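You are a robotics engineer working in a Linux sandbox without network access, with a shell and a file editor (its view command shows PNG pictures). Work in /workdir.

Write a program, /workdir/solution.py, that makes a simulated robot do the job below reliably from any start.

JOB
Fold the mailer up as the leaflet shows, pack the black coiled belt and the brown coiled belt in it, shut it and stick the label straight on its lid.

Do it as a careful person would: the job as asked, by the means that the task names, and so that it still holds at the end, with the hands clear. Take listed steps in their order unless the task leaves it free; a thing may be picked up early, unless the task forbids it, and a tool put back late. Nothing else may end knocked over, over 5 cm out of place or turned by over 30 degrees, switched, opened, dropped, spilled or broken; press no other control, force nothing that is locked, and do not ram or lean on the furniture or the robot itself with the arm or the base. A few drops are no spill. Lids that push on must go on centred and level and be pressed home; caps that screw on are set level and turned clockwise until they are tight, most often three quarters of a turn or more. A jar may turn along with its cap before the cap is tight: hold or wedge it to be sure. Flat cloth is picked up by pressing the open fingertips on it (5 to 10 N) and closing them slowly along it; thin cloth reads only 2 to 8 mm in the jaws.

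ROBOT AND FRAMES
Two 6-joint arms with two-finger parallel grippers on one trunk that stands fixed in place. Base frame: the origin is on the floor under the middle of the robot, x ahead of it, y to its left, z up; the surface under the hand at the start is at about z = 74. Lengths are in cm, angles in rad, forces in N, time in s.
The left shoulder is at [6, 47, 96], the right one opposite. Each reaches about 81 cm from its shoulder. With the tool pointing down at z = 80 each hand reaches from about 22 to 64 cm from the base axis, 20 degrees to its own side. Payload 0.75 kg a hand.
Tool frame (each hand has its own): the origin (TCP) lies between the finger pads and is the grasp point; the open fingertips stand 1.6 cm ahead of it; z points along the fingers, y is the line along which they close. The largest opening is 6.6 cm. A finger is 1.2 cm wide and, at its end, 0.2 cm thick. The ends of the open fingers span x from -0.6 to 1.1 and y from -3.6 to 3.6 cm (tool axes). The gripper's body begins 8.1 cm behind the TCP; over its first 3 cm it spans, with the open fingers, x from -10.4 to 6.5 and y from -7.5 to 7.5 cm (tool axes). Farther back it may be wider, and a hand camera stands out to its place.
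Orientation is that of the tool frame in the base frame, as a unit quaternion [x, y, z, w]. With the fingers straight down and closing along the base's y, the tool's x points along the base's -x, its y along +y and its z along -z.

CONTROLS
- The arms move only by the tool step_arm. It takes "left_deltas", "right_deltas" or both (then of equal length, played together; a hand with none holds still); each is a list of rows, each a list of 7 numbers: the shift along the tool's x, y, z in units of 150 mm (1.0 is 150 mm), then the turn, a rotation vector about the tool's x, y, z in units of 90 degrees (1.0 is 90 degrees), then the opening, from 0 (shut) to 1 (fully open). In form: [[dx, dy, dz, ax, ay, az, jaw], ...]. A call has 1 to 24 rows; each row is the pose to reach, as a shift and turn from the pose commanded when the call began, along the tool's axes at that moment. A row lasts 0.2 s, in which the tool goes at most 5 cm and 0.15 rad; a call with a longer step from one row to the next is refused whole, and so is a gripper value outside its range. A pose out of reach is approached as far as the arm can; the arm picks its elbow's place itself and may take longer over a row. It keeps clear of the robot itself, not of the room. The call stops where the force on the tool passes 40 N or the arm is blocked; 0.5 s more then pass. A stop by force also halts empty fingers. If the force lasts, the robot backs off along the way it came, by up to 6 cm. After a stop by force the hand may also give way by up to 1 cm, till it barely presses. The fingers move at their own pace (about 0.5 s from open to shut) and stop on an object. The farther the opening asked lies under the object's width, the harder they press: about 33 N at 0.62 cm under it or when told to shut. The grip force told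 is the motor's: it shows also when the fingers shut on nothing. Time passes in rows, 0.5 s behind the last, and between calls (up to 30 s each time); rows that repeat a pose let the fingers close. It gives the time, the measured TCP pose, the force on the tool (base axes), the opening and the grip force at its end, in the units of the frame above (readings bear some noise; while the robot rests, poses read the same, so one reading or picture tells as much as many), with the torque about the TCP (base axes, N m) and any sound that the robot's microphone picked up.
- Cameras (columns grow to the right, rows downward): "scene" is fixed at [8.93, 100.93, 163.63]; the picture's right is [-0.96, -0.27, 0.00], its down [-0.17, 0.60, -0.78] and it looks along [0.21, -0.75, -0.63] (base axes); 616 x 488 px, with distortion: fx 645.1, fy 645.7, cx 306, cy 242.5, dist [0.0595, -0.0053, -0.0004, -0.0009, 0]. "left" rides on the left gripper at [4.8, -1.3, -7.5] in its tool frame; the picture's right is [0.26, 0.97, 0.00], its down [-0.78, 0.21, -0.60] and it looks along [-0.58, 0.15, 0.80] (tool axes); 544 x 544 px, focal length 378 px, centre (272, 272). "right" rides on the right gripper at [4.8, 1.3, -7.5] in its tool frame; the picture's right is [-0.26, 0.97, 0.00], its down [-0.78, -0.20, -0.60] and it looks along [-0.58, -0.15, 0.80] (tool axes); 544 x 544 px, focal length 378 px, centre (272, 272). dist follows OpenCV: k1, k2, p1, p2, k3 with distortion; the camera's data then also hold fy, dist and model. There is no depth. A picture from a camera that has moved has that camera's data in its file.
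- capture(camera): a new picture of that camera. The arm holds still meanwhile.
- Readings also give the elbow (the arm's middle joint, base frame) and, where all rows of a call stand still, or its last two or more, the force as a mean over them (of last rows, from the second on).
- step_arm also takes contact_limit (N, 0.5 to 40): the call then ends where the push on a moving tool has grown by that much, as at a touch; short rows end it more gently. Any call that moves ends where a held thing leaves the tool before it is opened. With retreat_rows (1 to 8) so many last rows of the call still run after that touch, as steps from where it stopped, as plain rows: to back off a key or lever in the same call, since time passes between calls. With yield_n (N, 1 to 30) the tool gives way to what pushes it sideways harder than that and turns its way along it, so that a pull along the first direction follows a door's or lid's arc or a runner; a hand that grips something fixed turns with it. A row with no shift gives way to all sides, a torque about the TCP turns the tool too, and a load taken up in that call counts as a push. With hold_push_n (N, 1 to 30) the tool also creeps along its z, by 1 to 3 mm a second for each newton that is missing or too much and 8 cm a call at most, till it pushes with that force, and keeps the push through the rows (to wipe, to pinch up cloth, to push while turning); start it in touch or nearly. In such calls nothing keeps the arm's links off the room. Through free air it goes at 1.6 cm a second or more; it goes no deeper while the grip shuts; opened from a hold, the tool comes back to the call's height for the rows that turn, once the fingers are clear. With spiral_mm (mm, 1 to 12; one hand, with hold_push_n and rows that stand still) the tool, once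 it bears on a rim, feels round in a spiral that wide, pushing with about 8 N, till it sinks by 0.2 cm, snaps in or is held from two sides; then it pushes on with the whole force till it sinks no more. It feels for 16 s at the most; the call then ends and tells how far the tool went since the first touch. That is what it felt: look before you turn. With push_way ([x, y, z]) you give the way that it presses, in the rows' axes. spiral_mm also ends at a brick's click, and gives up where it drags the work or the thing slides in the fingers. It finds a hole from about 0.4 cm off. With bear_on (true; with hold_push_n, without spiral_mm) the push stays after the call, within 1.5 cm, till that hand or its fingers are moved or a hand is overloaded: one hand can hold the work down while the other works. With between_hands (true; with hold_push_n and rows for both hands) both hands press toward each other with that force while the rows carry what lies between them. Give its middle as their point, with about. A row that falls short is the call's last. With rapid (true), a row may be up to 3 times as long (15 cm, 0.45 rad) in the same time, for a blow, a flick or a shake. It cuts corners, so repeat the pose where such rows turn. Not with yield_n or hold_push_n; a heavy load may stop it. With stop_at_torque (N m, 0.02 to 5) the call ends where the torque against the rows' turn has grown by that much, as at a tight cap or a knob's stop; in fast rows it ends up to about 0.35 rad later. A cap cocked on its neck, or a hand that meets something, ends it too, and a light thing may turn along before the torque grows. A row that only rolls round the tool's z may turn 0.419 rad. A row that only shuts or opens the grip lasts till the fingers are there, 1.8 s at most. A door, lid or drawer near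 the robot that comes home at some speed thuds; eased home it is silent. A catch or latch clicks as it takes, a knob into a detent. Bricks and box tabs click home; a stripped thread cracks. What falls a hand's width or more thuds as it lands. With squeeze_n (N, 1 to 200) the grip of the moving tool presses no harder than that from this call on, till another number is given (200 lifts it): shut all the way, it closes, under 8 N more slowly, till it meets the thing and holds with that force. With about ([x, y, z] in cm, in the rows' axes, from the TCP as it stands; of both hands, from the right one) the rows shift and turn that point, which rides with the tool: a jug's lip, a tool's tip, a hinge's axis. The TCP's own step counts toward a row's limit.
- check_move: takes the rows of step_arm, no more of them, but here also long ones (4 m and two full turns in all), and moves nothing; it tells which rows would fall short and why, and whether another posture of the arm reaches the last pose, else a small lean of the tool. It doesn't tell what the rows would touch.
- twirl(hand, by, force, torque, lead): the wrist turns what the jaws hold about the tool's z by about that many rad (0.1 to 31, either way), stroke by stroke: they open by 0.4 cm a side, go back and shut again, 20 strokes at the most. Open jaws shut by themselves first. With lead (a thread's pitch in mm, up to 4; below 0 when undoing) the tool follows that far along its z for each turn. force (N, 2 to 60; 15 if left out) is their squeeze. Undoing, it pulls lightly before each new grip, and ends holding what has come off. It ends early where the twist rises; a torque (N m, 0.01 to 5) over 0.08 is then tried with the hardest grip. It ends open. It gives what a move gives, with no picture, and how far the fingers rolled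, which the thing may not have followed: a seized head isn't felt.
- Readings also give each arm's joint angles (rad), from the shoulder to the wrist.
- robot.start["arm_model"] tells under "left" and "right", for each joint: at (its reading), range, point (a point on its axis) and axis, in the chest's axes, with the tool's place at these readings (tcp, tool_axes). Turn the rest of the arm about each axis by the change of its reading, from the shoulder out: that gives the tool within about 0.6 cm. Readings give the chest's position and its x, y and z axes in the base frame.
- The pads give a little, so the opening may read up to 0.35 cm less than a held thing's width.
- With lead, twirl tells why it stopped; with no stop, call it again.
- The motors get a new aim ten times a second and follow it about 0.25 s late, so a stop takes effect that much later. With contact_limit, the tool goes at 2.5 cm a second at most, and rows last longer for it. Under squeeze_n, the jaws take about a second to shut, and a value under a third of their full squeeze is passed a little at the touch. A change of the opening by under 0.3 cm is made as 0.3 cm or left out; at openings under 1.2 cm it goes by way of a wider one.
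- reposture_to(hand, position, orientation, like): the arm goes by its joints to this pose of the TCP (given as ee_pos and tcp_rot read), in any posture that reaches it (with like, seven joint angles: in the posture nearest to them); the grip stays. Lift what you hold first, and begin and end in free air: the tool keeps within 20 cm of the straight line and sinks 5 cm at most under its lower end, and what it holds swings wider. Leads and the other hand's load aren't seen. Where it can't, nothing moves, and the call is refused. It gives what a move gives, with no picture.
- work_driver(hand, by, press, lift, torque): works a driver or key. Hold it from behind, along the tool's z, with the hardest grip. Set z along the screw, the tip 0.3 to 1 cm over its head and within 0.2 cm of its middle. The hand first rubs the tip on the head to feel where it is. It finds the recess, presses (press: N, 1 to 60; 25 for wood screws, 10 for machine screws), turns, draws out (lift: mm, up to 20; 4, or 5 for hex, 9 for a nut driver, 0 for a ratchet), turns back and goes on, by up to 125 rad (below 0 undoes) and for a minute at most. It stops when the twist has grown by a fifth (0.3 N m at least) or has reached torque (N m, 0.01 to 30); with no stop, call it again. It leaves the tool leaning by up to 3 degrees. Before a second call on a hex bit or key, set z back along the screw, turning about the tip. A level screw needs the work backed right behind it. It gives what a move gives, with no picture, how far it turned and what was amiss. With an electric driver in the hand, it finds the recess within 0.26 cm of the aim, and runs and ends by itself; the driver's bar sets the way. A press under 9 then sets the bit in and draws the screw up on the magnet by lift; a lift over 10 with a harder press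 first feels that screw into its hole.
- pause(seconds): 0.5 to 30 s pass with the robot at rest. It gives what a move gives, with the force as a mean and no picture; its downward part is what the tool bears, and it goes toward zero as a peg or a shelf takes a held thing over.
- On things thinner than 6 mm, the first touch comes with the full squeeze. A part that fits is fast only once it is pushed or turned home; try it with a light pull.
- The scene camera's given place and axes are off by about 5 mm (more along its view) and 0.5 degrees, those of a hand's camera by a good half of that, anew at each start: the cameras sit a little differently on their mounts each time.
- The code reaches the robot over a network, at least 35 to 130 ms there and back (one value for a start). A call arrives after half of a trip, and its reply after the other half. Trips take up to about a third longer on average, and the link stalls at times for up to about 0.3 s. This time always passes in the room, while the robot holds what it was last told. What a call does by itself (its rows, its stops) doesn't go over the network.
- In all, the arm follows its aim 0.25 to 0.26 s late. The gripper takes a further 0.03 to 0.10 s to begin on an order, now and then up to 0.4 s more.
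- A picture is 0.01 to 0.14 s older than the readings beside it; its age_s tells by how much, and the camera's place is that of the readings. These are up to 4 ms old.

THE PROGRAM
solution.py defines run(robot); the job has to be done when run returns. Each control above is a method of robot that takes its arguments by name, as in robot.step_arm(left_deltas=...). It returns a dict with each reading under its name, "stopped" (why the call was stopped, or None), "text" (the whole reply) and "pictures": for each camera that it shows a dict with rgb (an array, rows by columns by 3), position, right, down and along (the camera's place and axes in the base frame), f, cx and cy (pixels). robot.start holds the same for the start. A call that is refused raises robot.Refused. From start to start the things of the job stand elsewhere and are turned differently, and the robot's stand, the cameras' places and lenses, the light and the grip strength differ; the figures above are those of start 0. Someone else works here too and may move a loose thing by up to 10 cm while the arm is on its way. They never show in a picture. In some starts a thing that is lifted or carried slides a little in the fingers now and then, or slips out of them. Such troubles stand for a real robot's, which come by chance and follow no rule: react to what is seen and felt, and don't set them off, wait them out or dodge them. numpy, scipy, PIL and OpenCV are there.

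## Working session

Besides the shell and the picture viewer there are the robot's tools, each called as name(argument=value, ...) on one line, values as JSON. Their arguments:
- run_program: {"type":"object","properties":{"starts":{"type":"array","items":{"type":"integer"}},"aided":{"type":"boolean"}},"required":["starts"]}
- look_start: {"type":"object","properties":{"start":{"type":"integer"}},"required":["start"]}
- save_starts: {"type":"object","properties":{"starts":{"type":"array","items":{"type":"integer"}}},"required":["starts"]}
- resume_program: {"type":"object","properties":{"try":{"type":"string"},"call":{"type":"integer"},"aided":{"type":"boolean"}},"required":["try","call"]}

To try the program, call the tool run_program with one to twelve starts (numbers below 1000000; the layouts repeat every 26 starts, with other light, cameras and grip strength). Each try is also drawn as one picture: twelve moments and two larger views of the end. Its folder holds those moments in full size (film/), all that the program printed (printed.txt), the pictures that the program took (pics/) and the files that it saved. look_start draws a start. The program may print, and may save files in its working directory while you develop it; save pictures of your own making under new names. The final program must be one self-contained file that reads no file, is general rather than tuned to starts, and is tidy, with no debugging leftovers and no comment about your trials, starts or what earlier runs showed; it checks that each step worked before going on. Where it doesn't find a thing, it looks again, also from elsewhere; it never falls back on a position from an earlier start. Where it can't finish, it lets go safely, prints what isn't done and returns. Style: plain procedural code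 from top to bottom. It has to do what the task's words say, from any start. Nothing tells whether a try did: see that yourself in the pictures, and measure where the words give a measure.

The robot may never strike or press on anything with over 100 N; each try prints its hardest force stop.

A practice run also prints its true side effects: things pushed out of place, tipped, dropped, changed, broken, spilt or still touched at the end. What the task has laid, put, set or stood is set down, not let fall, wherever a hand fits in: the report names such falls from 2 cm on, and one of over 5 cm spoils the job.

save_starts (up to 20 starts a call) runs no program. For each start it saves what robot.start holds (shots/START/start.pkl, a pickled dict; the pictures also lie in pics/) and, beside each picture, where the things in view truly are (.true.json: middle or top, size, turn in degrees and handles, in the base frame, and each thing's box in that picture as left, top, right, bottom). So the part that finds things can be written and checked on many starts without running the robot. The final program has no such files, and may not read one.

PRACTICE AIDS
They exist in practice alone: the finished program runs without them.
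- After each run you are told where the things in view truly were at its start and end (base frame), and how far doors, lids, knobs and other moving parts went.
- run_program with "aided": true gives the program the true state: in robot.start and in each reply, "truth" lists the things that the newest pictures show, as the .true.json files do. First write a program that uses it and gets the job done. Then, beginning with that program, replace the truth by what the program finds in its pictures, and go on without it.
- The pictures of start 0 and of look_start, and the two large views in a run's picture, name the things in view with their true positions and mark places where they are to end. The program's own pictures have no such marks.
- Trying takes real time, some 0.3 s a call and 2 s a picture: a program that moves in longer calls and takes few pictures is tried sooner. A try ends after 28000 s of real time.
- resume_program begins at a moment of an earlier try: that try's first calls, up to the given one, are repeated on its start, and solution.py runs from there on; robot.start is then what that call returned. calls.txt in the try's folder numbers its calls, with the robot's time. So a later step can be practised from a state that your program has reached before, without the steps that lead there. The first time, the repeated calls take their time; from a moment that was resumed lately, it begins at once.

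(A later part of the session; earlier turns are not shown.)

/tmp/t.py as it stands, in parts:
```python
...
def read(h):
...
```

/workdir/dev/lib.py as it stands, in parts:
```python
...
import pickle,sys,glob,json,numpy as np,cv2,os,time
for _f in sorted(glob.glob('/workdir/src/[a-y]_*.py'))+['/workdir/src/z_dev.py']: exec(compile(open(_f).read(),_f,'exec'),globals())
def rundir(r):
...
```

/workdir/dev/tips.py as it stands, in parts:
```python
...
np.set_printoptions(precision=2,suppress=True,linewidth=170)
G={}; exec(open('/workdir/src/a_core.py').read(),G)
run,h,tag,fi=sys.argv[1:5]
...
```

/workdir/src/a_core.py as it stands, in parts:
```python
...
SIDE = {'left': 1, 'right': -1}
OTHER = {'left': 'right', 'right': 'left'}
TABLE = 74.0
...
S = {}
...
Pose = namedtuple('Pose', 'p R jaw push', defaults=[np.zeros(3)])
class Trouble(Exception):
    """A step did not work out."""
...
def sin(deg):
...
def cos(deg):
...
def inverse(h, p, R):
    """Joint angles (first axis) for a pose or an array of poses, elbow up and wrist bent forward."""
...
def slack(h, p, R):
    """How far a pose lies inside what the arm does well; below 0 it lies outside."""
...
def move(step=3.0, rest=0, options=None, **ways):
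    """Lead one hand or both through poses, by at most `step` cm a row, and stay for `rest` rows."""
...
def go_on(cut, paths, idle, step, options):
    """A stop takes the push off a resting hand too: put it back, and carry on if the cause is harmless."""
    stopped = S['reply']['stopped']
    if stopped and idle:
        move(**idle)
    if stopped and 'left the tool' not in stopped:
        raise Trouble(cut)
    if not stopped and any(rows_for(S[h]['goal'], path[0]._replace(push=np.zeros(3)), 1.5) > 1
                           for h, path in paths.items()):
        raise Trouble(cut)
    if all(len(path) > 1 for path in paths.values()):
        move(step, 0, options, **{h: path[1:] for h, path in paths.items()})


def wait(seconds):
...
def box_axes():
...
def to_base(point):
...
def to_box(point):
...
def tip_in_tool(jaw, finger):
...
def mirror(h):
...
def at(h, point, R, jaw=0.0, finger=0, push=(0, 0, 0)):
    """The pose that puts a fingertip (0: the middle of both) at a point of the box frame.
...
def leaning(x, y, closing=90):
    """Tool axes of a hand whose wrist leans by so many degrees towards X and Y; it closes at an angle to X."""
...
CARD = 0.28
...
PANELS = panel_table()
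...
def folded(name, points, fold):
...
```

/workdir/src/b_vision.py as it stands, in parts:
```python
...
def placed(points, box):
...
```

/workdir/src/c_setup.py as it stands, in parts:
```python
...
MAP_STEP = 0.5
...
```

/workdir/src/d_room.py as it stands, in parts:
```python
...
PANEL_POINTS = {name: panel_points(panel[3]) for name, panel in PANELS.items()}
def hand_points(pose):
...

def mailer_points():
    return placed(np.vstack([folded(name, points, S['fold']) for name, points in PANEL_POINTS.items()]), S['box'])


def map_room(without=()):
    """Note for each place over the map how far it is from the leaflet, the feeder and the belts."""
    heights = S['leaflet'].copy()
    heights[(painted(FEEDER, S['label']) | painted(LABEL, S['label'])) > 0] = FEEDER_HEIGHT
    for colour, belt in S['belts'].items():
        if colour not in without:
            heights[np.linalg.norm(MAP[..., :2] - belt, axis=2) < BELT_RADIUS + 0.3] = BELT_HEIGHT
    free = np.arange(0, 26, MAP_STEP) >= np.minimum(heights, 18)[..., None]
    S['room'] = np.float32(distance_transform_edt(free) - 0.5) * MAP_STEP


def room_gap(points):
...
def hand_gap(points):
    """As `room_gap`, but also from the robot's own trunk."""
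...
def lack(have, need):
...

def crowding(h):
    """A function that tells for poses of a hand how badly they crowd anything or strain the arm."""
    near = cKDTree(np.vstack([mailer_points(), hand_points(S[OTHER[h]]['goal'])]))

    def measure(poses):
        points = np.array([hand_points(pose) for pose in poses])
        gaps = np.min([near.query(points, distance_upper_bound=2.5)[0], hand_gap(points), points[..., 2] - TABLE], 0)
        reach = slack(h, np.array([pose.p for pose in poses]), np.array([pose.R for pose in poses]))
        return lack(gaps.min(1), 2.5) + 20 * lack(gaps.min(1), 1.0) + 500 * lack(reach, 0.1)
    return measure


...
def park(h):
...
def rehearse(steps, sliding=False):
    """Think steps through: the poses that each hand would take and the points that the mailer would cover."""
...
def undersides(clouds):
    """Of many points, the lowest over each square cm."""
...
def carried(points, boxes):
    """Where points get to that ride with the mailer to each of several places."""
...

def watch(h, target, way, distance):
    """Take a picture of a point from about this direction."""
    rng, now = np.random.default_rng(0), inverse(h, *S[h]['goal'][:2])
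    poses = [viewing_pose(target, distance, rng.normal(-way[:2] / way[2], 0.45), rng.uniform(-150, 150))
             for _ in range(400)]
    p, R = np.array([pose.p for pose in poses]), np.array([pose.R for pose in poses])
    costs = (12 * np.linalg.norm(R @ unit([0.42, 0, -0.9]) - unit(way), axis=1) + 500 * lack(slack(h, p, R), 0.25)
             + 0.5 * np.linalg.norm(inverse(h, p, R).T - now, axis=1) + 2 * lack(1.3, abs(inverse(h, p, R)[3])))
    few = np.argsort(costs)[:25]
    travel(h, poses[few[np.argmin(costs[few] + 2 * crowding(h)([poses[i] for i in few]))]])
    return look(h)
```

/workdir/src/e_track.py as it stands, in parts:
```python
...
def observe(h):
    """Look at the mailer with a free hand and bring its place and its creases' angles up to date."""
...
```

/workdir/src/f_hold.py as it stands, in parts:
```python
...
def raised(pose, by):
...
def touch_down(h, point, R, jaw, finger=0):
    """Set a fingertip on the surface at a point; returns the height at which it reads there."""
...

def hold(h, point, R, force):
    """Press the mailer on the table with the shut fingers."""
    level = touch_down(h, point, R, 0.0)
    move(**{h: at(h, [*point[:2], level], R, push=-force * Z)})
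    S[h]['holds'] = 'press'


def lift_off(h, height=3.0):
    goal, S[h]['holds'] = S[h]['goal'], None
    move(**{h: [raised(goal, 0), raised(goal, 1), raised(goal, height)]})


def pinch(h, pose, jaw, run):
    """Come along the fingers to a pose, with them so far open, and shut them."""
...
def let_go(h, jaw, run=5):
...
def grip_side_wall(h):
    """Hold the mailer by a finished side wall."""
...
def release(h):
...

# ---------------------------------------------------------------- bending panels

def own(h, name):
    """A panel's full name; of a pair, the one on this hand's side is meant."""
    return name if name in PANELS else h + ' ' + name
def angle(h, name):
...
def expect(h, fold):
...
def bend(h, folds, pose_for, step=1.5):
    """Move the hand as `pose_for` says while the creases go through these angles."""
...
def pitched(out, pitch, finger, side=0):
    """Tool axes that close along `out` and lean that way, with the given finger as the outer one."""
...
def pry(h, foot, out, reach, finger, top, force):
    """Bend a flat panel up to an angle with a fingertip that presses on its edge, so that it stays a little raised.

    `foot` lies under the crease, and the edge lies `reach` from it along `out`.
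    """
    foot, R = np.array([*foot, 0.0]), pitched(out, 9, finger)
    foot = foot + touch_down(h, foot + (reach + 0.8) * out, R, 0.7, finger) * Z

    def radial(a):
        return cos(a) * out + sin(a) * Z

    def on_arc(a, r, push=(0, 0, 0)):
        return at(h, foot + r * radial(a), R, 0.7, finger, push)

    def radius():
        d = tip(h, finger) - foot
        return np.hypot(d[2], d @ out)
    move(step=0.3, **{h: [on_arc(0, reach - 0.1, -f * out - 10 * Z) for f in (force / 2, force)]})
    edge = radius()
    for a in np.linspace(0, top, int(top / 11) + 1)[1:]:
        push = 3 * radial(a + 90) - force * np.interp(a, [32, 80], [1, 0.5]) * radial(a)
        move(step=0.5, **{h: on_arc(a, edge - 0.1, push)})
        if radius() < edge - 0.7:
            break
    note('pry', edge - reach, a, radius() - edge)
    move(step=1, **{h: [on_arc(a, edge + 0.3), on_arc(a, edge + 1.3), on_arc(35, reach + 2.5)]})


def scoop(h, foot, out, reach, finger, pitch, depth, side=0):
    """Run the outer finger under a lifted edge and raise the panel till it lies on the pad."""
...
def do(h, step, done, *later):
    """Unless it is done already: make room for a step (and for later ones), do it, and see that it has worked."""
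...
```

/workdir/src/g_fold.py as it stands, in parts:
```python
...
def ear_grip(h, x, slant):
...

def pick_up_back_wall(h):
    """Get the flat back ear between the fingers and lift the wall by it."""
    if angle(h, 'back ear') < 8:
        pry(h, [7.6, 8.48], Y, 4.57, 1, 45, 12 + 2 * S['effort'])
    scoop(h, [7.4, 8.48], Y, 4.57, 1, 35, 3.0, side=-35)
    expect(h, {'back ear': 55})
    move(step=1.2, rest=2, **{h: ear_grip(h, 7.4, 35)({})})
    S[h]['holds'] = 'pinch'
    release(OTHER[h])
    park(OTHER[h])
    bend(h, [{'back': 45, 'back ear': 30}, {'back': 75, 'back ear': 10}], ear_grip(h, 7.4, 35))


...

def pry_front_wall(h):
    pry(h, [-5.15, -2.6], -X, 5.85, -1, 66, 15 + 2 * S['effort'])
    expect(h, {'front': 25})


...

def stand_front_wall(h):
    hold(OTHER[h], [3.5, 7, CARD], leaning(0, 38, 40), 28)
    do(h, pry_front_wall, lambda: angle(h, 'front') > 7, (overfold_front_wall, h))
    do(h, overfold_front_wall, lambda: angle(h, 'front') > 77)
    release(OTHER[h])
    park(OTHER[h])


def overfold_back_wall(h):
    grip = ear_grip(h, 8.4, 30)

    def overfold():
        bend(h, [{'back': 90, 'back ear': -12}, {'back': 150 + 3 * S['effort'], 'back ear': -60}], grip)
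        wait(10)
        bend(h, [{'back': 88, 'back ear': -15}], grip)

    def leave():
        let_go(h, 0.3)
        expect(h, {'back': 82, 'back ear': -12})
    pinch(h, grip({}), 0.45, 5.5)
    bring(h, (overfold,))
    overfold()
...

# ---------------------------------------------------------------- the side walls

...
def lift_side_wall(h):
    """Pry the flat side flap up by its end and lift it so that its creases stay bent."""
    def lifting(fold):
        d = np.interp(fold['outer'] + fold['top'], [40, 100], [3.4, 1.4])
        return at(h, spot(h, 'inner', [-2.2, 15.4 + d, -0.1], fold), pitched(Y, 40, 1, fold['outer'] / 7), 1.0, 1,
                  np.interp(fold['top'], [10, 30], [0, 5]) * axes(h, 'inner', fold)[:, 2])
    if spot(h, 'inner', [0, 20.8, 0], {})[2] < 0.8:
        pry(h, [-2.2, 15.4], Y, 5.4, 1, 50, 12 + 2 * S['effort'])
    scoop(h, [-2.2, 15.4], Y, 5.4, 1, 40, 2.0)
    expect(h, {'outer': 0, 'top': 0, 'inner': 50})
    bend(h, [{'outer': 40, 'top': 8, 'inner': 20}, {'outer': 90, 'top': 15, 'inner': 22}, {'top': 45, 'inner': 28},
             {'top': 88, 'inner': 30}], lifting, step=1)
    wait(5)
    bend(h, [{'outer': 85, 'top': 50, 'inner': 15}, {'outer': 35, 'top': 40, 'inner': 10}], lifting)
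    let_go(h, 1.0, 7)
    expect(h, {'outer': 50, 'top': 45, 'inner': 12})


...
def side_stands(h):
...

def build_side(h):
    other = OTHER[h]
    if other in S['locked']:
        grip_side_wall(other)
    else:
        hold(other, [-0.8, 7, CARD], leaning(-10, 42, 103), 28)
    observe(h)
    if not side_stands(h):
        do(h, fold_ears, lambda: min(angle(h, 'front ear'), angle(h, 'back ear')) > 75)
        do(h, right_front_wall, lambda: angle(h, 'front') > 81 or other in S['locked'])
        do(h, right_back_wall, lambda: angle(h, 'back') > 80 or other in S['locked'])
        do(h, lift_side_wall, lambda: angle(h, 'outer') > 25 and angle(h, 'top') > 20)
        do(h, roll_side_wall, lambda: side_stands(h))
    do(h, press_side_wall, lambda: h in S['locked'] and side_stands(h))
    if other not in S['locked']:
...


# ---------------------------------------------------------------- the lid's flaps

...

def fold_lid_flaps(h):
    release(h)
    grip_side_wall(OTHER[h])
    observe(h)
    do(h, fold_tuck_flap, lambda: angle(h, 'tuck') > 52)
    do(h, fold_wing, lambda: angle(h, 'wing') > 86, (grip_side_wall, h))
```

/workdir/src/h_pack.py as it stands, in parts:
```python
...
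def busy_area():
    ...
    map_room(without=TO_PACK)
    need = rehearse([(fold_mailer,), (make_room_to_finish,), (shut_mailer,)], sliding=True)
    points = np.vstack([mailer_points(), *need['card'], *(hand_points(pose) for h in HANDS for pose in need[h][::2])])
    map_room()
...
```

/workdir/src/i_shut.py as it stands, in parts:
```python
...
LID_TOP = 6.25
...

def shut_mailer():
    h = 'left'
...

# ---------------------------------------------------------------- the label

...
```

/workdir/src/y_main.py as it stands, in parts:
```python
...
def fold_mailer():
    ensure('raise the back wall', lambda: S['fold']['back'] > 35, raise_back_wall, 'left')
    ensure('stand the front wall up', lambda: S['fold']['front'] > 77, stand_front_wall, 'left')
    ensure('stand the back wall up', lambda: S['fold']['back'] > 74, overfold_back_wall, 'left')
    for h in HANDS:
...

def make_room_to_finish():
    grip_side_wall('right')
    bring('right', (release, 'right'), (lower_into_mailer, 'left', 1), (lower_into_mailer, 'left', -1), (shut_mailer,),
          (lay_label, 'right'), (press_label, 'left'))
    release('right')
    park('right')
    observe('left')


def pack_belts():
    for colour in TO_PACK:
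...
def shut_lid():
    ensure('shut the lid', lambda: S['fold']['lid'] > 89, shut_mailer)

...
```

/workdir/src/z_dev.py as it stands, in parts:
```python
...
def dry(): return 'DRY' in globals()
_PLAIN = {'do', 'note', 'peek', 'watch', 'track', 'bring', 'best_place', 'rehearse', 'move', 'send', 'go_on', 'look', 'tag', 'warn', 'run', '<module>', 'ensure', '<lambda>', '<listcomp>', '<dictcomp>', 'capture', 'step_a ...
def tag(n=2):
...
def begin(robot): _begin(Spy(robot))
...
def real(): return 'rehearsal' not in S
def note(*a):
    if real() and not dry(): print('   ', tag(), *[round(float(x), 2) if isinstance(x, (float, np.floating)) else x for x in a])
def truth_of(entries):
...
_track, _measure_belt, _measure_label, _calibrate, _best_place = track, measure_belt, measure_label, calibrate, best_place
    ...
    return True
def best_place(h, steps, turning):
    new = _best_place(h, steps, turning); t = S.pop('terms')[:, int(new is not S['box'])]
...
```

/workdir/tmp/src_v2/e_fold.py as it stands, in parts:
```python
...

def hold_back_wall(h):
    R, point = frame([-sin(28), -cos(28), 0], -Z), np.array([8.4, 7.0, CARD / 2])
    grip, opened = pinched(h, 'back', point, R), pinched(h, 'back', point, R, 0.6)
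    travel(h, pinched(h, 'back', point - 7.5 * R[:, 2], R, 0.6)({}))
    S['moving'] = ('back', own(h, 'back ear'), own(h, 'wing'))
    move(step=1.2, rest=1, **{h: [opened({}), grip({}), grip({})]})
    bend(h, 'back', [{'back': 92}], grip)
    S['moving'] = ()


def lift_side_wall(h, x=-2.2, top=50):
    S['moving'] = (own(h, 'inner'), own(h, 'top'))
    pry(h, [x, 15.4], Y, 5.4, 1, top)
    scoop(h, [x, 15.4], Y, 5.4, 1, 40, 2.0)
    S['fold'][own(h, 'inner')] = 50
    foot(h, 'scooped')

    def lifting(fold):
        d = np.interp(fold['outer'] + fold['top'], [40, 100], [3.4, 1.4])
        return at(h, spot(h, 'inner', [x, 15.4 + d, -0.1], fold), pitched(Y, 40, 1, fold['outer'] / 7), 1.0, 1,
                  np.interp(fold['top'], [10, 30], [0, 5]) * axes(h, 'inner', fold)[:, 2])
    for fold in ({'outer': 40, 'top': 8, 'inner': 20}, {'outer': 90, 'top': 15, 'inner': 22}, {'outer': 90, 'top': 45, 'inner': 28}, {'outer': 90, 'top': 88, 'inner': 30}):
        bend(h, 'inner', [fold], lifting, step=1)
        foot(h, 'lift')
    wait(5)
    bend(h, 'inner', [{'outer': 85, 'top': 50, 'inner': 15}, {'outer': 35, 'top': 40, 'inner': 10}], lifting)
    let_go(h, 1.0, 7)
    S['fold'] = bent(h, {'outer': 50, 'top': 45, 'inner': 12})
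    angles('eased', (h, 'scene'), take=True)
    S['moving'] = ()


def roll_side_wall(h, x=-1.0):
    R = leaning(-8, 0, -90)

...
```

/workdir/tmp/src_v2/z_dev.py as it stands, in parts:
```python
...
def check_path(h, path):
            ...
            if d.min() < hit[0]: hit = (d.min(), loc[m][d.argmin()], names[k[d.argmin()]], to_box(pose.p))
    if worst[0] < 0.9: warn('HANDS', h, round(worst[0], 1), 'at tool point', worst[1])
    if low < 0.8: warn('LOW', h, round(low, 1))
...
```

```bash
cd /workdir; python3 - <<'E'
def sub(path, old, new):
    s=open(path).read(); assert s.count(old)==1, (path, old[:60], s.count(old)); open(path,'w').write(s.replace(old,new))
def between(path, a, b, new):
    s=open(path).read(); i=s.index(a); j=s.index(b,i) if b else len(s); open(path,'w').write(s[:i]+new+s[j:])
open('dev/ed.py','w').write('''def sub(path, old, new):
    path='/workdir/'+path; s=open(path).read(); assert s.count(old)==1, (path, old[:60], s.count(old)); open(path,'w').write(s.replace(old,new))
def span(path, a, b, new):
    path='/workdir/'+path; s=open(path).read(); i=s.index(a); j=s.index(b,i) if b else len(s); open(path,'w').write(s[:i]+new+s[j:])
''')
sub('src/d_room.py',"np.float32(distance_transform_edt(free) - 0.5) * MAP_STEP","np.float32(distance_transform_edt(free) - distance_transform_edt(~free) + 0.5 - free) * MAP_STEP")
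sub('src/d_room.py','''def crowding(h):''','''def cramp(gaps, need):
    """The cost of gaps that are narrower than is comfortable."""
    return lack(gaps, need) + 20 * lack(gaps, 0.8)


def strain(h, p, R):
    """The cost of poses near or beyond the arm's limits."""
    spare = slack(h, p, R)
    return 50 * lack(spare, 0.2) + 1000 * lack(spare, 0.05)


def crowding(h):''')
sub('src/d_room.py','''        reach = slack(h, np.array([pose.p for pose in poses]), np.array([pose.R for pose in poses]))
        return lack(gaps.min(1), 2.5) + 20 * lack(gaps.min(1), 1.0) + 500 * lack(reach, 0.1)
''','''        return cramp(gaps.min(1), 2.5) + strain(h, *stacked(poses))
''')
sub('src/d_room.py','''def mailer_points():''','''def stacked(poses):
    return np.array([pose.p for pose in poses]), np.array([pose.R for pose in poses])


def mailer_points():''')
sub('src/d_room.py',"    p, R = np.array([pose.p for pose in poses]), np.array([pose.R for pose in poses])\n","    p, R = stacked(poses)\n")
between('src/d_room.py','def best_place(','def watch(','''def strain_at(h, poses, boxes):
    """The worst strain of poses that ride with the mailer, for each of several places."""
    (p, R), turns = stacked(poses), Rotation.from_rotvec((boxes[:, 2:] - S['box'][2]) * Z).as_matrix()
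    return strain(h, carried(p, boxes), turns[:, None] @ R).max(1)


def place_cost(steps):
    """A function that tells for places of the mailer how cramped and strained some steps would be there."""
    need = rehearse(steps)
    poses = {h: need[h][::1 + len(need[h]) // 80] + need[h][-1:] + [S[h]['goal']] * (S[h]['holds'] == 'pinch')
             for h in HANDS}
    hands = undersides([hand_points(pose) for h in HANDS for pose in poses[h]])
    card = undersides([mailer_points(), *need['card']])[::2]
    feet = np.vstack([hands[hands[:, 2] < TABLE + 0.7], placed([(x, y, 0) for x, y in PANELS['floor'][3]], S['box'])])
    return lambda boxes: (cramp(hand_gap(carried(hands, boxes)).min(1), 2) + cramp(room_gap(carried(card, boxes)).min(1), 1.7)
                          + cramp((carried(feet, boxes)[..., :2] @ S['edge'][0]).min(1) - S['edge'][1], 2.5)
                          + sum(strain_at(h, poses[h], boxes) for h in HANDS if poses[h]))


def best_place(steps, later=()):
    """The cost and the place of the mailer at which some steps go best; later ones count for a little."""
    here, now = S['box'], place_cost(steps)
    if now(here[None])[0] < 0.5:
        return 0, here
    ahead = place_cost([*steps, *later]) if later else now
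    load = undersides([mailer_points(), *(hand_points(S[h]['goal']) for h in HANDS if S[h]['holds'] == 'pinch')])[::2]
    room = min(1.0, room_gap(load).min())

    def cost(boxes):
        sweep = np.min([room_gap(carried(load, here + t * (boxes - here))).min(1) for t in (0.2, 0.4, 0.6, 0.8)], 0)
        return (now(boxes) + 0.5 * np.log1p(ahead(boxes)) + 40 * lack(sweep, room)
                + 0.005 * np.linalg.norm((boxes - here) * [1, 1, 15], axis=1))
    grid, best = np.mgrid[-7:8, -7:8, -4:5].reshape(3, -1).T * [1, 1, 0.07], here
    for boxes in (3 * grid, grid[abs(grid[:, :2]).max(1) < 5]):
        best = best + boxes[cost(best + boxes).argmin()]
    stay, go = now(np.array([here, best]))
    return (go, best) if go < 0.8 * stay - 0.3 else (stay, here)


''')
between('src/f_hold.py','def hold(','def lift_off(','''def hold(h, point, R, force, jaw=0.0):
    """Press the mailer on the table with the fingertips."""
    if not S[h]['holds']:
        level = touch_down(h, point, R, jaw)
        move(**{h: at(h, [*point[:2], level], R, jaw, push=-force * Z)})
        S[h]['holds'] = 'press'


''')
sub('src/f_hold.py','''

# ---------------------------------------------------------------- bending panels
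''','''

# ---------------------------------------------------------------- shifting the mailer

def carry(h, place):
    """Take the mailer along with the hand that holds it."""
    goal, way = S[h]['goal'], []
    p, R, push = to_box(goal.p), box_axes().T @ goal.R, goal.push * (S[h]['holds'] == 'press')
    for S['box'] in np.linspace(S['box'], place, 7):
        way.append(Pose(to_base(p), box_axes() @ R, goal.jaw, push))
    move(step=0.9, **{h: way + [way[-1]._replace(push=goal.push)]})


def drag(place):
    """Slide and turn the mailer with two fingertips pressed on its floor.  Returns the hand that did it."""
    for h in HANDS:
        release(h)
        park(h)
    path, card = np.linspace(S['box'], place, 7), mailer_points()
    walls = cKDTree(card[card[:, 2] > TABLE + 1])

    def cost(h, point, R):
        pose = at(h, point, R, 0.9)
        points = hand_points(pose)[::2]
        return (strain_at(h, [pose, raised(pose, 4)], path).max() + cramp(hand_gap(carried(points, path)).min(), 2)
                + cramp(walls.query(points, distance_upper_bound=2)[0].min(), 2) + 0.3 * (1 + R[2, 2]))
    h, point, R = min(((h, [x, y, CARD], pitched(np.array([cos(a), sin(a), 0]), 0, 1, lean))
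                       for h in HANDS for x in (-1.5, 1.5) for y in (-4.5, 0, 4.5) for a in range(0, 360, 30)
                       for lean in (-30, -15, 0, 15, 30)), key=lambda grip: cost(*grip))
    note('drag', h, point, cost(h, point, R))
    hold(h, point, R, 10, 0.9)
    carry(h, place)
    move(**{h: [S[h]['goal']._replace(push=-force * Z) for force in (8, 6, 5, 4, 3, 2, 1)]})
    lift_off(h, 4)
    return h


def make_room(*steps):
    """Shift the mailer, if need be, to where some steps can be done."""
    if 'rehearsal' in S and not S['rehearsal']['sliding']:
        return
    for _ in range(3):
        place = best_place(steps, [(fold_mailer,)])[1]
        if place is S['box']:
            return
        holder = next((h for h in HANDS if S[h]['holds'] == 'pinch'), None)
        if 'rehearsal' in S:
            for S['box'] in np.linspace(S['box'], place, 7):
                S['rehearsal']['card'].append(mailer_points())
            return
        if holder:
            park(OTHER[holder])
            carry(holder, place)
        observe(OTHER[holder] if holder else drag(place))


# ---------------------------------------------------------------- bending panels
''')
between('src/f_hold.py','def do(',None,'''def do(h, holding, step, done):
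    """Unless it is done already: make room for a step, do it while the other hand holds, and see that it has worked."""
    if done():
        return
    make_room((holding, OTHER[h]), (step, h))
    holding(OTHER[h])
    step(h)
    observe(h)
    if not done():
        raise Trouble(step.__name__.replace('_', ' ') + ' did not work')
''')
sub('src/f_hold.py','''    def radial(a):
        return cos(a) * out + sin(a) * Z

    def on_arc''','''    other = S[OTHER[h]]['goal']
    held, across = mirror(h) @ to_box(other.p + other.R @ tip_in_tool(0, 0)) - foot, np.cross(Z, out)
    skew = held @ across / (reach - held @ out) * across

    def radial(a):
        return cos(a) * out + sin(a) * Z

    def on_arc''')
sub('src/f_hold.py',"""    foot = foot + touch_down(h, foot + (reach + 0.8) * out, R, 0.7, finger) * Z

""","""    foot = foot + touch_down(h, foot + (reach + 0.8) * out, R, 0.7, finger) * Z
""")
sub('src/f_hold.py',"""    move(step=0.3, **{h: [on_arc(0, reach - 0.1, -f * out - 10 * Z) for f in (force / 2, force)]})""",
"""    braced = other._replace(push=other.push + 5 * box_axes() @ mirror(h) @ (out - skew))
    move(step=0.3, **{h: [on_arc(0, reach - 0.1, f * (skew - out) - 10 * Z) for f in (force / 2, force)],
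                      OTHER[h]: [other, braced]})""")
sub('src/f_hold.py',"""push = 3 * radial(a + 90) - force * np.interp(a, [32, 80], [1, 0.5]) * radial(a)""","""push = 3 * radial(a + 90) + force * np.interp(a, [32, 80], [1, 0.5]) * (cos(a) * skew - radial(a))""")
sub('src/f_hold.py',"""    move(step=1, **{h: [on_arc(a, edge + 0.3), on_arc(a, edge + 1.3), on_arc(35, reach + 2.5)]})""",
"""    move(step=1, **{h: [on_arc(a, edge + 0.3), on_arc(a, edge + 1.3), on_arc(35, reach + 2.5)], OTHER[h]: other})""")
sub('src/f_hold.py',"""    `foot` lies under the crease, and the edge lies `reach` from it along `out`.
""","""    `foot` lies under the crease, and the edge lies `reach` from it along `out`.  The finger pushes towards the
    other hand, which braces itself against it, so that the mailer neither turns nor slides.
""")
between('src/g_fold.py','def pick_up_back_wall','def pry_front_wall','''def hold_back_wall(h):
    hold(h, [7.0, 3, CARD], leaning(0, 30, 0), 28, 0.8)


def crease_back_wall(h):
    """Lift the wall by its ear and bend it so far that it stays half up, which leaves room for a hand over the floor."""
    grip = ear_grip(h, 7.4, 35)
    if angle(h, 'back ear') < 8:
        pry(h, [7.6, 8.48], Y, 4.57, 1, 45, 12 + S['effort'])
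    scoop(h, [7.4, 8.48], Y, 4.57, 1, 35, 3.0, side=-35)
    expect(h, {'back ear': 55})
    move(step=1.2, rest=2, **{h: grip({})})
    S[h]['holds'] = 'pinch'
    release(OTHER[h])
    park(OTHER[h])
    bend(h, [{'back': 45, 'back ear': 30}, {'back': 75, 'back ear': 10}, {'back': 106, 'back ear': 5}], grip)
    wait(10)
    bend(h, [{'back': 66, 'back ear': 15}], grip)
    let_go(h, 0.6)
    expect(h, {'back': 56})


def raise_back_wall():
    h = 'left'
    if 'rehearsal' not in S or S['rehearsal']['sliding']:
        h = min(HANDS, key=lambda h: best_place([(hold_back_wall, OTHER[h]), (crease_back_wall, h)])[0] - 0.5 * SIDE[h])
    do(h, hold_back_wall, crease_back_wall, lambda: S['fold']['back'] > 35)


def hold_for_front_wall(h):
    hold(h, [3.5, 7, CARD], leaning(0, 38, 40), 28)


''')
sub('src/g_fold.py',"66, 15 + 2 * S['effort'])","66, 15 + S['effort'])")
sub('src/g_fold.py',"50, 12 + 2 * S['effort'])","50, 12 + S['effort'])")
between('src/g_fold.py','def stand_front_wall','# ---------------------------------------------------------------- the side','''def stand_front_wall(h):
    do(h, hold_for_front_wall, pry_front_wall, lambda: angle(h, 'front') > 7)
    do(h, hold_for_front_wall, overfold_front_wall, lambda: angle(h, 'front') > 77)
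    release(OTHER[h])


def overfold_back_wall(h):
    grip = ear_grip(h, 8.4, 30)
    pinch(h, grip({}), 0.45, 5.5)
    bend(h, [{'back': 90, 'back ear': -12}, {'back': 150 + 3 * S['effort'], 'back ear': -60}], grip)
    wait(10)
    bend(h, [{'back': 88, 'back ear': -15}], grip)
    let_go(h, 0.3)
    expect(h, {'back': 82, 'back ear': -12})


def stand_back_wall(h):
    do(h, park, overfold_back_wall, lambda: angle(h, 'back') > 74)


''')
between('src/g_fold.py','def build_side','# ---------------------------------------------------------------- the lid','''def hold_for_side(h):
    if h in S['locked']:
        grip_side_wall(h)
    else:
        hold(h, [-0.8, 7, CARD], leaning(-10, 42, 103), 26)


def build_side(h):
    second = OTHER[h] in S['locked']
    if second:
        take_over(OTHER[h])
    if not side_stands(h):
        do(h, hold_for_side, fold_ears, lambda: min(angle(h, 'front ear'), angle(h, 'back ear')) > 75)
        do(h, hold_for_side, right_front_wall, lambda: second or angle(h, 'front') > 81)
        do(h, hold_for_side, right_back_wall, lambda: second or angle(h, 'back') > 80)
        do(h, hold_for_side, lift_side_wall, lambda: angle(h, 'outer') > 25 and angle(h, 'top') > 20)
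        do(h, hold_for_side, roll_side_wall, lambda: side_stands(h))
    do(h, hold_for_side, press_side_wall, lambda: h in S['locked'] and side_stands(h))


''')
between('src/g_fold.py','def fold_lid_flaps',None,'''def fold_lid_flaps(h):
    take_over(OTHER[h])
    do(h, grip_side_wall, fold_tuck_flap, lambda: angle(h, 'tuck') > 52)
    do(h, grip_side_wall, fold_wing, lambda: angle(h, 'wing') > 86)


''')
sub('src/f_hold.py','''# ---------------------------------------------------------------- bending panels
''','''def take_over(h):
    """Let this hand alone hold the mailer, by its side wall."""
    if S[h]['holds'] != 'pinch':
        make_room((release, OTHER[h]), (grip_side_wall, h))
        release(OTHER[h])
        grip_side_wall(h)
        observe(OTHER[h])


# ---------------------------------------------------------------- bending panels
''')
between('src/i_shut.py','def shut_mailer','# ---------------------------------------------------------------- the label','''def hold_for_lid(h):
    hold(h, [0, 8.1, LID_TOP], leaning(-10, 38, 0), 20)


def shut_mailer(h):
    do(h, hold_for_lid, swing_lid, lambda: angle(h, 'lid') > 68 and angle(h, 'lid') + angle(h, 'tuck') > 172)
    do(h, release, press_lid, lambda: angle(h, 'lid') > 89)


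''')
sub('src/y_main.py',"raise_back_wall, 'left')","raise_back_wall)")
sub('src/y_main.py',"> 74, overfold_back_wall, 'left')","> 74, stand_back_wall, 'left')")
between('src/y_main.py','def make_room_to_finish','def pack_belts','''def make_room_to_finish():
    take_over('right')
    make_room((release, 'right'), (lower_into_mailer, 'left', 1), (lower_into_mailer, 'left', -1), (shut_mailer, 'left'),
              (lay_label, 'right'), (press_label, 'left'))
    release('right')
    park('right')
    observe('left')


''')
sub('src/y_main.py',"> 89, shut_mailer)","> 89, shut_mailer, 'left')")
sub('src/h_pack.py',"(shut_mailer,)], sliding","(shut_mailer, 'left')], sliding")
between('src/z_dev.py','def best_place(',None,'''def best_place(steps, later=()):
    c, new = _best_place(steps, later)
    if real() and later and (new is not S['box'] or c > 0.5): print('  >>', steps[-1][0].__name__, *[s[1:] for s in steps[-1:]], np.round(new * [1, 1, 57.3], 1) if new is not S['box'] else 'stay', round(c, 2))
    return c, new
_out = open('out.txt', 'w') if __name__ != '__main__' else None
def print(*a, **k):
    import builtins; builtins.print(*a, **k, file=_out, flush=True)
''')
sub('src/z_dev.py',"'bring', 'best_place',","'make_room', 'place_cost', 'best_place',")
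sub('src/z_dev.py',"if real() and not dry(): print('   ', tag()","if real() and (not dry() or a[0] == 'drag'): print('  >>' if dry() else '   ', tag()")
sub('src/a_core.py','''    if stopped and idle:
        move(**idle)
    if stopped and 'left the tool' not in stopped:
        raise Trouble(cut)''','''    overloaded = [h for h in idle if stopped and f'({h} hand)' in stopped and 'force' in stopped]
    if stopped and idle:
        move(**{h: goal._replace(push=goal.push * (0.8 if h in overloaded else 1)) for h, goal in idle.items()})
    if stopped and not overloaded and 'left the tool' not in stopped:
        raise Trouble(cut)''')
E
python3 dev/dry.py 2 -v
```

```text
== layout 2
  >> belt [50.4 24. ] [53. 38.]
  >> belt [40.7 21.7] [29. 40.]
  >> crease_back_wall ('left',) [ 28.   12.1 -30.1] 9.84
  >> raise_back_wall/drag drag left [-1.5, 4.5, 0.28] 0.0
  >> crease_back_wall ('left',) stay 8.2
  >> pry_front_wall ('left',) [41.   9.1 10. ] 0.78
  >> stand_front_wall/drag drag left [-1.5, -4.5, 0.28] 0.0
  >> pry_front_wall ('left',) [41.   6.1 10. ] 0.13
  >> stand_front_wall/drag drag left [-1.5, 0, 0.28] 0.0
  >> overfold_back_wall ('left',) stay 0.59
  >> lift_side_wall ('left',) [46.   6.1  6. ] 0.7
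  >> build_side/drag drag left [1.5, 0, 0.28] 0.47
  >> lift_side_wall ('left',) [46.   6.1  2. ] 0.06
  >> build_side/drag drag left [1.5, 0, 0.28] 0.47
  >> fold_ears ('right',) [34.  14.1  6. ] 0.0
  >> lift_side_wall ('right',) [34.  15.1  6. ] 0.03
  >> roll_side_wall ('right',) [37.   9.1 10. ] 0.0
  >> press_label ('left',) [38.   9.1 10. ] 0.0
  !! CARD  raise_back_wall/drag/carry 0.2 [53.3  4.6 74.1]
  !! CARD  raise_back_wall/drag 0.2 [53.3  4.6 74.1]
  !! CARD  raise_back_wall/drag/lift_off 0.2 [53.3  4.6 74.1]
  !! CARD  raise_back_wall/travel 0.2 [53.3  4.6 74.1]
  !! CARD  hold/touch_down/travel 0.2 [53.3  4.6 74.1]
  !! CARD  hold_back_wall/hold/touch_down 0.2 [53.3  4.6 74.1]
  !! CARD  raise_back_wall/hold_back_wall/hold 0.2 [53.3  4.6 74.1]
  !! CARD  pry/touch_down/travel 0.2 [53.3  4.6 74.1]
  !! CARD  crease_back_wall/pry/touch_down 0.2 [53.3  4.6 74.1]
  !! CARD  raise_back_wall/crease_back_wall/pry 0.2 [53.3  4.6 74.1]
  !! CARD  scoop/touch_down/travel 0.2 [53.3  4.6 74.1]
  !! CARD  crease_back_wall/scoop/touch_down 0.2 [53.3  4.6 74.1]
  !! CARD  raise_back_wall/crease_back_wall/scoop 0.2 [53.3  4.6 74.1]
  !! SLACK l raise_back_wall/crease_back_wall -0.0 [37.1 19.8 77.4] [-0.3  0.7  2.  -1.3  1.1  3. ]
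  !! CARD  raise_back_wall/crease_back_wall 0.2 [53.3  4.6 74.1]
  !! CARD  crease_back_wall/release/lift_off 0.2 [53.3  4.6 74.1]
  !! CARD  crease_back_wall/park/travel 0.2 [53.3  4.6 74.1]
  !! HANDS r build_side/roll_side_wall 0.5
calls 420 pics 75 time 1206 cpu 77
```

```bash
cd /workdir; cat > dev/maps.py <<'E'
"""feasibility maps of the steps without obstacles"""
exec(open('/workdir/dev/lib.py').read())
DRY=True; LAY=pickle.load(open('/workdir/tmp/layouts.pkl','rb'))
class F:
    start=pickle.load(open('/workdir/shots/2/start.pkl','rb')); Refused=KeyError
begin(F); S.update(LAY[2]); S['box']=np.array([40,5,0.]); S['belts']={}; S['leaflet']=0*S['leaflet']; S['label']=np.array([80,-55,0.]); map_room(); S['edge']=(np.array([1.,0]),18)
xs,ys,yaws=np.arange(22,52,2.),np.arange(20,-11,-3.),(-30,-15,0,15,30)
def show(name,steps):
    c=place_cost(steps); print(name,' (cols x=22..50, rows y=20..-10; yaw',yaws,')')
    G=[c(np.array([(x,y,np.radians(w)) for y in ys for x in xs])).reshape(len(ys),-1) for w in yaws]
    for i,y in enumerate(ys): print('%3d '%y+' | '.join(''.join('#' if v<0.1 else '+' if v<0.5 else '-' if v<1.5 else '.' for v in g[i]) for g in G))
def apply(steps):
    S['rehearsal']=dict(left=[],right=[],card=[],sliding=False)
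    for s,*a in steps: s(*a)
    del S['rehearsal']
    for h in HANDS: S[h]['holds']=None
E
cat > tmp/m1.py <<'E'
exec(open('/workdir/dev/maps.py').read())
grip=ear_grip('left',7.4,35)
def pick(h):
    pry(h, [7.6, 8.48], Y, 4.57, 1, 45, 12); scoop(h, [7.4, 8.48], Y, 4.57, 1, 35, 3.0, side=-35); expect(h, {'back ear': 55}); move(**{h: grip({})})
def half(h): bend(h, [{'back': 45, 'back ear': 30}, {'back': 75, 'back ear': 10}], grip)
def crease(h): bend(h, [{'back': 106, 'back ear': 5},{'back': 66, 'back ear': 15}], grip); let_go(h,0.6)
show('hold',[(hold_back_wall,'right')]); apply([(hold_back_wall,'right')]); show('pick',[(pick,'left')]); apply([(pick,'left')]); show('half',[(half,'left')]); apply([(half,'left')]); show('crease',[(crease,'left')])
E
python3 tmp/m1.py
```

```text
hold  (cols x=22..50, rows y=20..-10; yaw (-30, -15, 0, 15, 30) )
 20 ....-.......... | ............... | ............... | ............... | ...............
 17 ....#++-....... | ...++-......... | ..-............ | ............... | ...............
 14 ....####+-..... | ...###+-....... | ..#+-.......... | ............... | ...............
 11 ....######+-... | ...#####+-..... | ..###+-........ | ...-........... | ...............
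  8 ....++######+-. | ...#######+-... | ..#####+-...... | ...#+-......... | ...............
  5 ....--+######+- | ...########+-.. | ..#######-..... | ...###+-....... | ....-..........
  2 ......-++#####+ | ...+########+-. | ..########+-... | ...####+-...... | ....+-.........
 -1 .......-+###### | ...++########+- | ..#########+-.. | ...######-..... | ....##+-.......
 -4 .......--+##### | ...++#########+ | ..##########+-. | ...#######+.... | ....###+-......
 -7 .......--+##### | ...++########## | ..###########+- | ...########+... | ....####+-.....
-10 .......--+##### | ...+########### | ..############+ | ...#########-.. | ....#####+-....
pick  (cols x=22..50, rows y=20..-10; yaw (-30, -15, 0, 15, 30) )
 20 ....-.......... | ............... | ............... | ............... | ...............
 17 ............... | ...++-......... | ..-............ | ............... | ...............
 14 ............... | ...##+......... | ..#+-.......... | ............... | ...............
 11 ............... | ...#+-......... | ..###+-........ | ...-........... | ...............
  8 ............... | ...+-.......... | ..#####-....... | ...#+-......... | ...............
  5 ............... | ...-........... | ..####+-....... | ...###+-....... | ....-..........
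  2 ............... | ............... | ..###+-........ | ...####+-...... | ....+-.........
 -1 ............... | ............... | ..##+-......... | ...#####+-..... | ....##+-.......
 -4 ............... | ............... | ..#+-.......... | ...#####-...... | ....###+-......
 -7 ............... | ............... | ..+-........... | ...####-....... | ....####+-.....
-10 ............... | ............... | ..-............ | ...##+-........ | ....#####+-....
half  (cols x=22..50, rows y=20..-10; yaw (-30, -15, 0, 15, 30) )
 20 ....+-......... | ...####-....... | ..#######+-.... | ...#########+-. | .....-+########
 17 ....-.......... | ...###+-....... | ..#######+-.... | ...#########+-. | .....-+########
 14 ............... | ...###-........ | ..#######+..... | ...#########+-. | ....--+########
 11 ............... | ...##+-........ | ..######+-..... | ...#########+.. | ......-########
  8 ............... | ...#+-......... | ..######+...... | ...########+-.. | .......-+######
  5 ............... | ...+-.......... | ..#####+-...... | ...########+-.. | ........-+#####
  2 ............... | ...-........... | ..####+-....... | ...#######+-... | .........-+###+
 -1 ............... | ............... | ..####+........ | ...+######+.... | ..........-###-
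 -4 ............... | ............... | ..###+......... | ...+#####+-.... | ...........+#+-
 -7 ............... | ............... | ..#+-.......... | ...-####+-..... | ...........-+-.
-10 ............... | ............... | ..+-........... | ...-+##+-...... | ...........--..
crease  (cols x=22..50, rows y=20..-10; yaw (-30, -15, 0, 15, 30) )
 20 ......-+#+..... | ........-+##+-. | ............-## | ............... | ...............
 17 .....-+##+..... | ........-+##+-. | ............+## | ............... | ...............
 14 .....-+#+-..... | ........-+##+.. | ...........-+## | ............... | ...............
 11 ....-+##+-..... | .......-+###-.. | ...........-+## | ............... | ...............
  8 ....+##+-...... | .......-+##+-.. | ...........-+## | ............... | ...............
  5 ....+##+-...... | ......-+###+... | ...........+##+ | ............... | ...............
  2 ....##+-....... | ......-+##+-... | ..........-+##+ | ............... | ...............
 -1 ....#+-........ | .....-+##+-.... | ..........-##+- | ............... | ...............
 -4 ....+-......... | ....-+###-..... | .........-+##+. | ..............- | ...............
 -7 ....-.......... | ...-+###+-..... | .........+##+-. | ..............- | ...............
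-10 ............... | ...+##++-...... | ........-##+-.. | ..............+ | ...............
```

```bash
cd /workdir; cat > tmp/m2.py <<'E'
exec(open('/workdir/dev/maps.py').read())
print([j['range'] for j in F.start['arm_model']['left']['joints']] if 'joints' in F.start['arm_model']['left'] else F.start['arm_model']['left'])
for box in ([28,8,0],[34,5,0],[42,6,0.]):
  S['box']=np.array(box,float)
  for b,e in ((0,55),(75,10),(90,5),(106,5),(106,-20),(106,30),(106,-50)):
    p=ear_grip('left',7.4,35)({'back':b,'back ear':e}); print(box,b,e,inverse('left',p.p,p.R),round(slack('left',p.p,p.R),2))
E
python3 tmp/m2.py
```

```text
{'at': [0.74124, 0.25534, 0.0, 1.42977, -0.0007, 1.47236, 0.73827], 'range': [[-3.05433, 3.05433], [-1.81514, 1.22173], [0.0, 0.0], [0.03491, 3.10669], [-3.05433, 3.05433], [-1.8326, 2.19911], [-3.05433, 3.05433]], 'point': [[6.0, 47.0, -4.8], [6.0, 47.0, 0.0], [6.0, 47.0, 0.0], [15.84, 37.99, 27.52], [30.49, 24.58, 25.24], [37.82, 17.87, 24.1], [37.7, 17.98, 13.63]], 'axis': [[0.0, 0.0, -1.0], [0.6753, 0.7376, 0.0], [0.0, 0.0, 0.0], [0.6753, 0.7376, 0.0], [-0.7328, 0.6709, 0.114], [0.6753, 0.7375, 0.0006], [0.0112, -0.0111, 0.9999]], 'slides': [False, False, False, False, False, False, False], 'tcp': [37.61, 18.09, 4.13], 'tool_axes': [[-0.9999, 0.0023, 0.0104], [0.0024, 0.9999, 0.0111], [-0.0104, 0.0111, -0.9999]]}
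[28, 8, 0] 0 55 [-0.44  0.83  1.57 -0.77  1.29  0.2 ] 0.32
[28, 8, 0] 75 10 [-0.4   0.57  2.27 -1.72  0.86  2.45] 0.5
[28, 8, 0] 90 5 [-0.42  0.56  2.35 -1.92  0.86  2.87] 0.08
[28, 8, 0] 106 5 [-0.49  0.58  2.47 -2.28  0.94 -2.9 ] 0.05
[28, 8, 0] 106 -20 [-0.4   0.56  2.21 -1.52  0.85  3.  ] -0.05
[28, 8, 0] 106 30 [-0.79  0.68  2.59 -3.03  1.24 -2.86] -0.43
[28, 8, 0] 106 -50 [-0.46  0.65  1.83 -0.86  1.08  2.66] 0.29
[34, 5, 0] 0 55 [-0.44  1.    1.18 -0.74  1.45  0.05] 0.15
[34, 5, 0] 75 10 [-0.41  0.66  2.01 -1.58  0.84  2.22] 0.49
[34, 5, 0] 90 5 [-0.43  0.64  2.09 -1.77  0.81  2.64] 0.31
[34, 5, 0] 106 5 [-0.49  0.63  2.22 -2.15  0.83 -3.1 ] -0.15
[34, 5, 0] 106 -20 [-0.42  0.66  1.94 -1.38  0.87  2.77] 0.18
[34, 5, 0] 106 30 [-0.71  0.67  2.38 -2.93  1.03 -2.89] -0.33
[34, 5, 0] 106 -50 [-0.46  0.8   1.5  -0.8   1.2   2.52] 0.35
[42, 6, 0.0] 0 55 [-0.37  1.39  0.37 -0.72  1.81 -0.19] -0.24
[42, 6, 0.0] 75 10 [-0.32  0.79  1.69 -1.35  0.91  1.98] 0.36
[42, 6, 0.0] 90 5 [-0.33  0.75  1.79 -1.51  0.85  2.39] 0.4
[42, 6, 0.0] 106 5 [-0.36  0.72  1.95 -1.86  0.79  2.93] 0.02
[42, 6, 0.0] 106 -20 [-0.32  0.8   1.61 -1.18  0.97  2.57] 0.35
[42, 6, 0.0] 106 30 [-0.52  0.71  2.16 -2.68  0.87 -3.  ] -0.08
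[42, 6, 0.0] 106 -50 [-0.38  1.01  1.06 -0.72  1.42  2.4 ] 0.14
```

```bash
cd /workdir; cat > tmp/m1.py <<'E'
exec(open('/workdir/dev/maps.py').read())
ys=np.arange(17,-5,-3.)
grip=ear_grip('left',7.4,35)
def crease(h,e): bend(h, [{'back': 45, 'back ear': 25}, {'back': 75, 'back ear': 0},{'back': 106, 'back ear': e},{'back': 66, 'back ear': 5}], grip); let_go(h,0.6)
S['fold']['left back ear']=55; S['left']['goal']=grip({})
for e in (-35,-50):
    show('crease',[(crease,'left',e)])
    pose=grip({'back':106,'back ear':e}); S['fold'].update({'back':106,'left back ear':e}); P=hand_points(pose); P=P[(P-pose.p)@pose.R[:,2]<-2]
    print([ (n,round(cKDTree(placed(folded(n,PANEL_POINTS[n],S['fold']),S['box'])).query(P)[0].min(),1)) for n in ('left wing','left outer','lid')],P[:,2].min()); S['fold'].update({'back':0,'left back ear':55})
E
python3 tmp/m1.py
```

```text
crease  (cols x=22..50, rows y=20..-10; yaw (-30, -15, 0, 15, 30) )
 17 ....-.......... | ...-+#+-....... | ....-+###+-.... | ......-+####+-. | .........-+####
 14 ............... | ...+##-........ | ...-++###+..... | ......-+####+-. | .........-+####
 11 ............... | ...##+-........ | ..-+####+-..... | .....-+#####+.. | ........-+#####
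  8 ............... | ...#+-......... | ..+#####+...... | ....-+#####+-.. | ........-+#####
  5 ............... | ...+-.......... | ..#####+-...... | ....-######+-.. | ........+######
  2 ............... | ...-........... | ..####+-....... | ...-+#####+-... | .......-+#####+
 -1 ............... | ............... | ..####-........ | ...+######+.... | ......-+######+
 -4 ............... | ............... | ..###+......... | ...######+-.... | .......-#####+-
[('left wing', np.float64(2.3)), ('left outer', np.float64(3.7)), ('lid', np.float64(4.2))] 77.45035791066488
crease  (cols x=22..50, rows y=20..-10; yaw (-30, -15, 0, 15, 30) )
 17 ....-.......... | ...+##+-....... | ..-+#####+-.... | ...-++######+-. | ......-+#######
 14 ............... | ...###-........ | ..+######+..... | ...-+#######+-. | ......-+#######
 11 ............... | ...##+-........ | ..######+-..... | ...+########+.. | ......-+#######
  8 ............... | ...#+-......... | ..######+...... | ...+#######+-.. | ......-+#######
  5 ............... | ...+-.......... | ..#####+-...... | ...########+-.. | .....-+########
  2 ............... | ...-........... | ..####+-....... | ...#######+-... | .....-+#######+
 -1 ............... | ............... | ..####-........ | ...#######+.... | ......-+######+
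 -4 ............... | ............... | ..###+......... | ...######+-.... | .......-#####+-
[('left wing', np.float64(2.6)), ('left outer', np.float64(4.6)), ('lid', np.float64(4.1))] 78.0689013734353
```

```bash
cd /workdir; python3 - <<'E'
exec(open('dev/ed.py').read())
sub('src/g_fold.py',"""[{'back': 45, 'back ear': 30}, {'back': 75, 'back ear': 10}, {'back': 106, 'back ear': 5}], grip)
    wait(10)
    bend(h, [{'back': 66, 'back ear': 15}], grip)""","""[{'back': 45, 'back ear': 25}, {'back': 75, 'back ear': 0}, {'back': 106, 'back ear': -42}], grip)
    wait(10)
    bend(h, [{'back': 66, 'back ear': 0}], grip)""")
sub('src/d_room.py',"[0] < 0.5:","[0] < 0.9:")
E
cat > tmp/m1.py <<'E'
exec(open('/workdir/dev/maps.py').read())
xs=np.arange(30,54,2.); ys=np.arange(17,-5,-4.); yaws=(-20,-10,0,10,20)
apply([(hold_back_wall,'right'),(crease_back_wall,'left')])
for hold_,step in ((hold_for_front_wall,pry_front_wall),(park,overfold_front_wall),(park,overfold_back_wall),(hold_for_side,park),(park,fold_ears),(park,right_front_wall),(park,right_back_wall),(park,lift_side_wall),(park,roll_side_wall)):
    st=[(hold_,'right'),(step,'left')]; print(hold_.__name__,end=' '); show(step.__name__,st); apply(st)
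E
python3 tmp/m1.py | sed 's/(cols.*//'
```

```text
hold_for_front_wall pry_front_wall  
 17 ...-##+-.... | ...+++-..... | ...+-....... | ............ | ............
 13 ...-+###+--. | ...+###+-... | ...##+-..... | ...+-....... | ............
  9 ....-+####+- | ...+#####+-. | ...####+-... | ...##+-..... | ..--........
  5 ...--++##### | ...+######+- | ...#####+-.. | ...###+-.... | ..+#+-......
  1 ...-++#####- | ...+#####+-. | ...#####+... | ...###+-.... | ..-++-......
 -3 ...-####-... | ...+##+-.... | ...#+-...... | ...-........ | ............
park overfold_front_wall  
 17 ....------++ | ....+####### | ....-####### | .....####### | ....-#######
 13 ....+++++### | ....+####### | ....-####### | .....####### | ....-#######
  9 ....######## | ....+####### | ....-####### | .....####### | ....-#######
  5 ....######## | ....+####### | ....-####### | .....####### | ....-######+
  1 ....#######+ | ....+######+ | ....-#####+- | .....#####-. | ....-####+..
 -3 ....#####+.. | ....+###+-.. | ....-###+... | .....##+-... | .....+--....
park overfold_back_wall  
 17 ............ | ............ | ............ | ............ | ..........-+
 13 ............ | ............ | ............ | .........--. | ........-+##
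  9 ............ | ............ | .......-.... | ......--++-. | .......-+###
  5 ............ | ............ | ....--+-.... | ....--+##+-. | ......-+###+
  1 ............ | .---........ | .--+#+-..... | ..--+###+-.. | .....-#####+
 -3 ............ | ++--........ | +###+--..... | .-+####+-... | ...-+#####+-
hold_for_side park  
 17 .......-+--. | .....-++--.. | .-++##+-.... | ####++-..... | ##+--.......
 13 .........--+ | ......--+#+- | --++####+--. | #######+-... | ####++-.....
  9 ...........- | .....---+### | -++#######+- | ########+--. | ######+-....
  5 ...........- | ..----+++### | +########### | ##########+- | ########+-..
  1 .........--- | ..-++++##### | ############ | ###########+ | #########+-.
 -3 ......----++ | ..-######### | ############ | ############ | ##########+-
park fold_ears  
 17 #######+.... | #########+-. | .-#########+ | ...-######## | .....+######
 13 ######+-.... | #########+.. | .-#########+ | ...+######## | .....-+#####
  9 ######+-.... | ########+-.. | .-#########+ | ...+######## | ......-+####
  5 #####+-..... | ########+-.. | .-########+- | ...-######## | ........+###
  1 ####+-...... | #######+-... | .-########+. | ...-+####### | ........-+++
 -3 ###+-....... | ######+-.... | .-#######+-. | ....+######+ | .........---
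park right_front_wall  
 17 ############ | -########### | ..########## | ...-######## | .......+####
 13 ############ | -########### | ..########## | ...-######## | ........-+##
  9 ############ | -########### | ..########## | ....-+###### | .........-+#
  5 ############ | -########### | ..########## | .....-###### | ..........-#
  1 ############ | -########### | ..########## | ......+##### | ...........+
 -3 ############ | -########### | ..+######### | ......-##### | ...........+
park right_back_wall  
 17 ######...... | ########.... | ##########-. | ############ | ############
 13 #####-...... | #######+.... | ##########.. | ############ | ############
  9 #####....... | #######..... | #########-.. | ###########+ | ############
  5 ####........ | ######-..... | ########+... | ###########- | ############
  1 ###......... | #####-...... | ########.... | ##########-. | ############
 -3 #+.......... | ####-....... | #######..... | #########+.. | ############
park lift_side_wall  
 17 .......-+--. | .....-++--.. | .-++##+-.... | -+##++-..... | ............
 13 .........--- | ......--+#+- | --++####+--. | .--+++++-... | ............
  9 -..........- | .....---+### | -++#######+- | ...----++--. | ............
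  5 ............ | ..-+--+++### | --+++####### | ......---++- | ............
  1 .......----. | ..-######### | ..--++###### | ........-+++ | ............
 -3 ......-+++-. | ..-######### | ...--++##### | ........-+## | ..........--
park roll_side_wall  
 17 ............ | ++--........ | -########+++ | .+########## | ..##########
 13 ............ | ####++--.... | -########### | .+########## | ..##########
  9 ++-......... | #######+++-- | -########### | .+########## | ..##########
  5 ###+--...... | ###########+ | -########### | .+########## | ..##########
  1 #####++--... | ###########+ | -########### | .+########## | ..##########
 -3 #######++-.. | #########+-. | -#########-. | .+########-. | ..########-.
```

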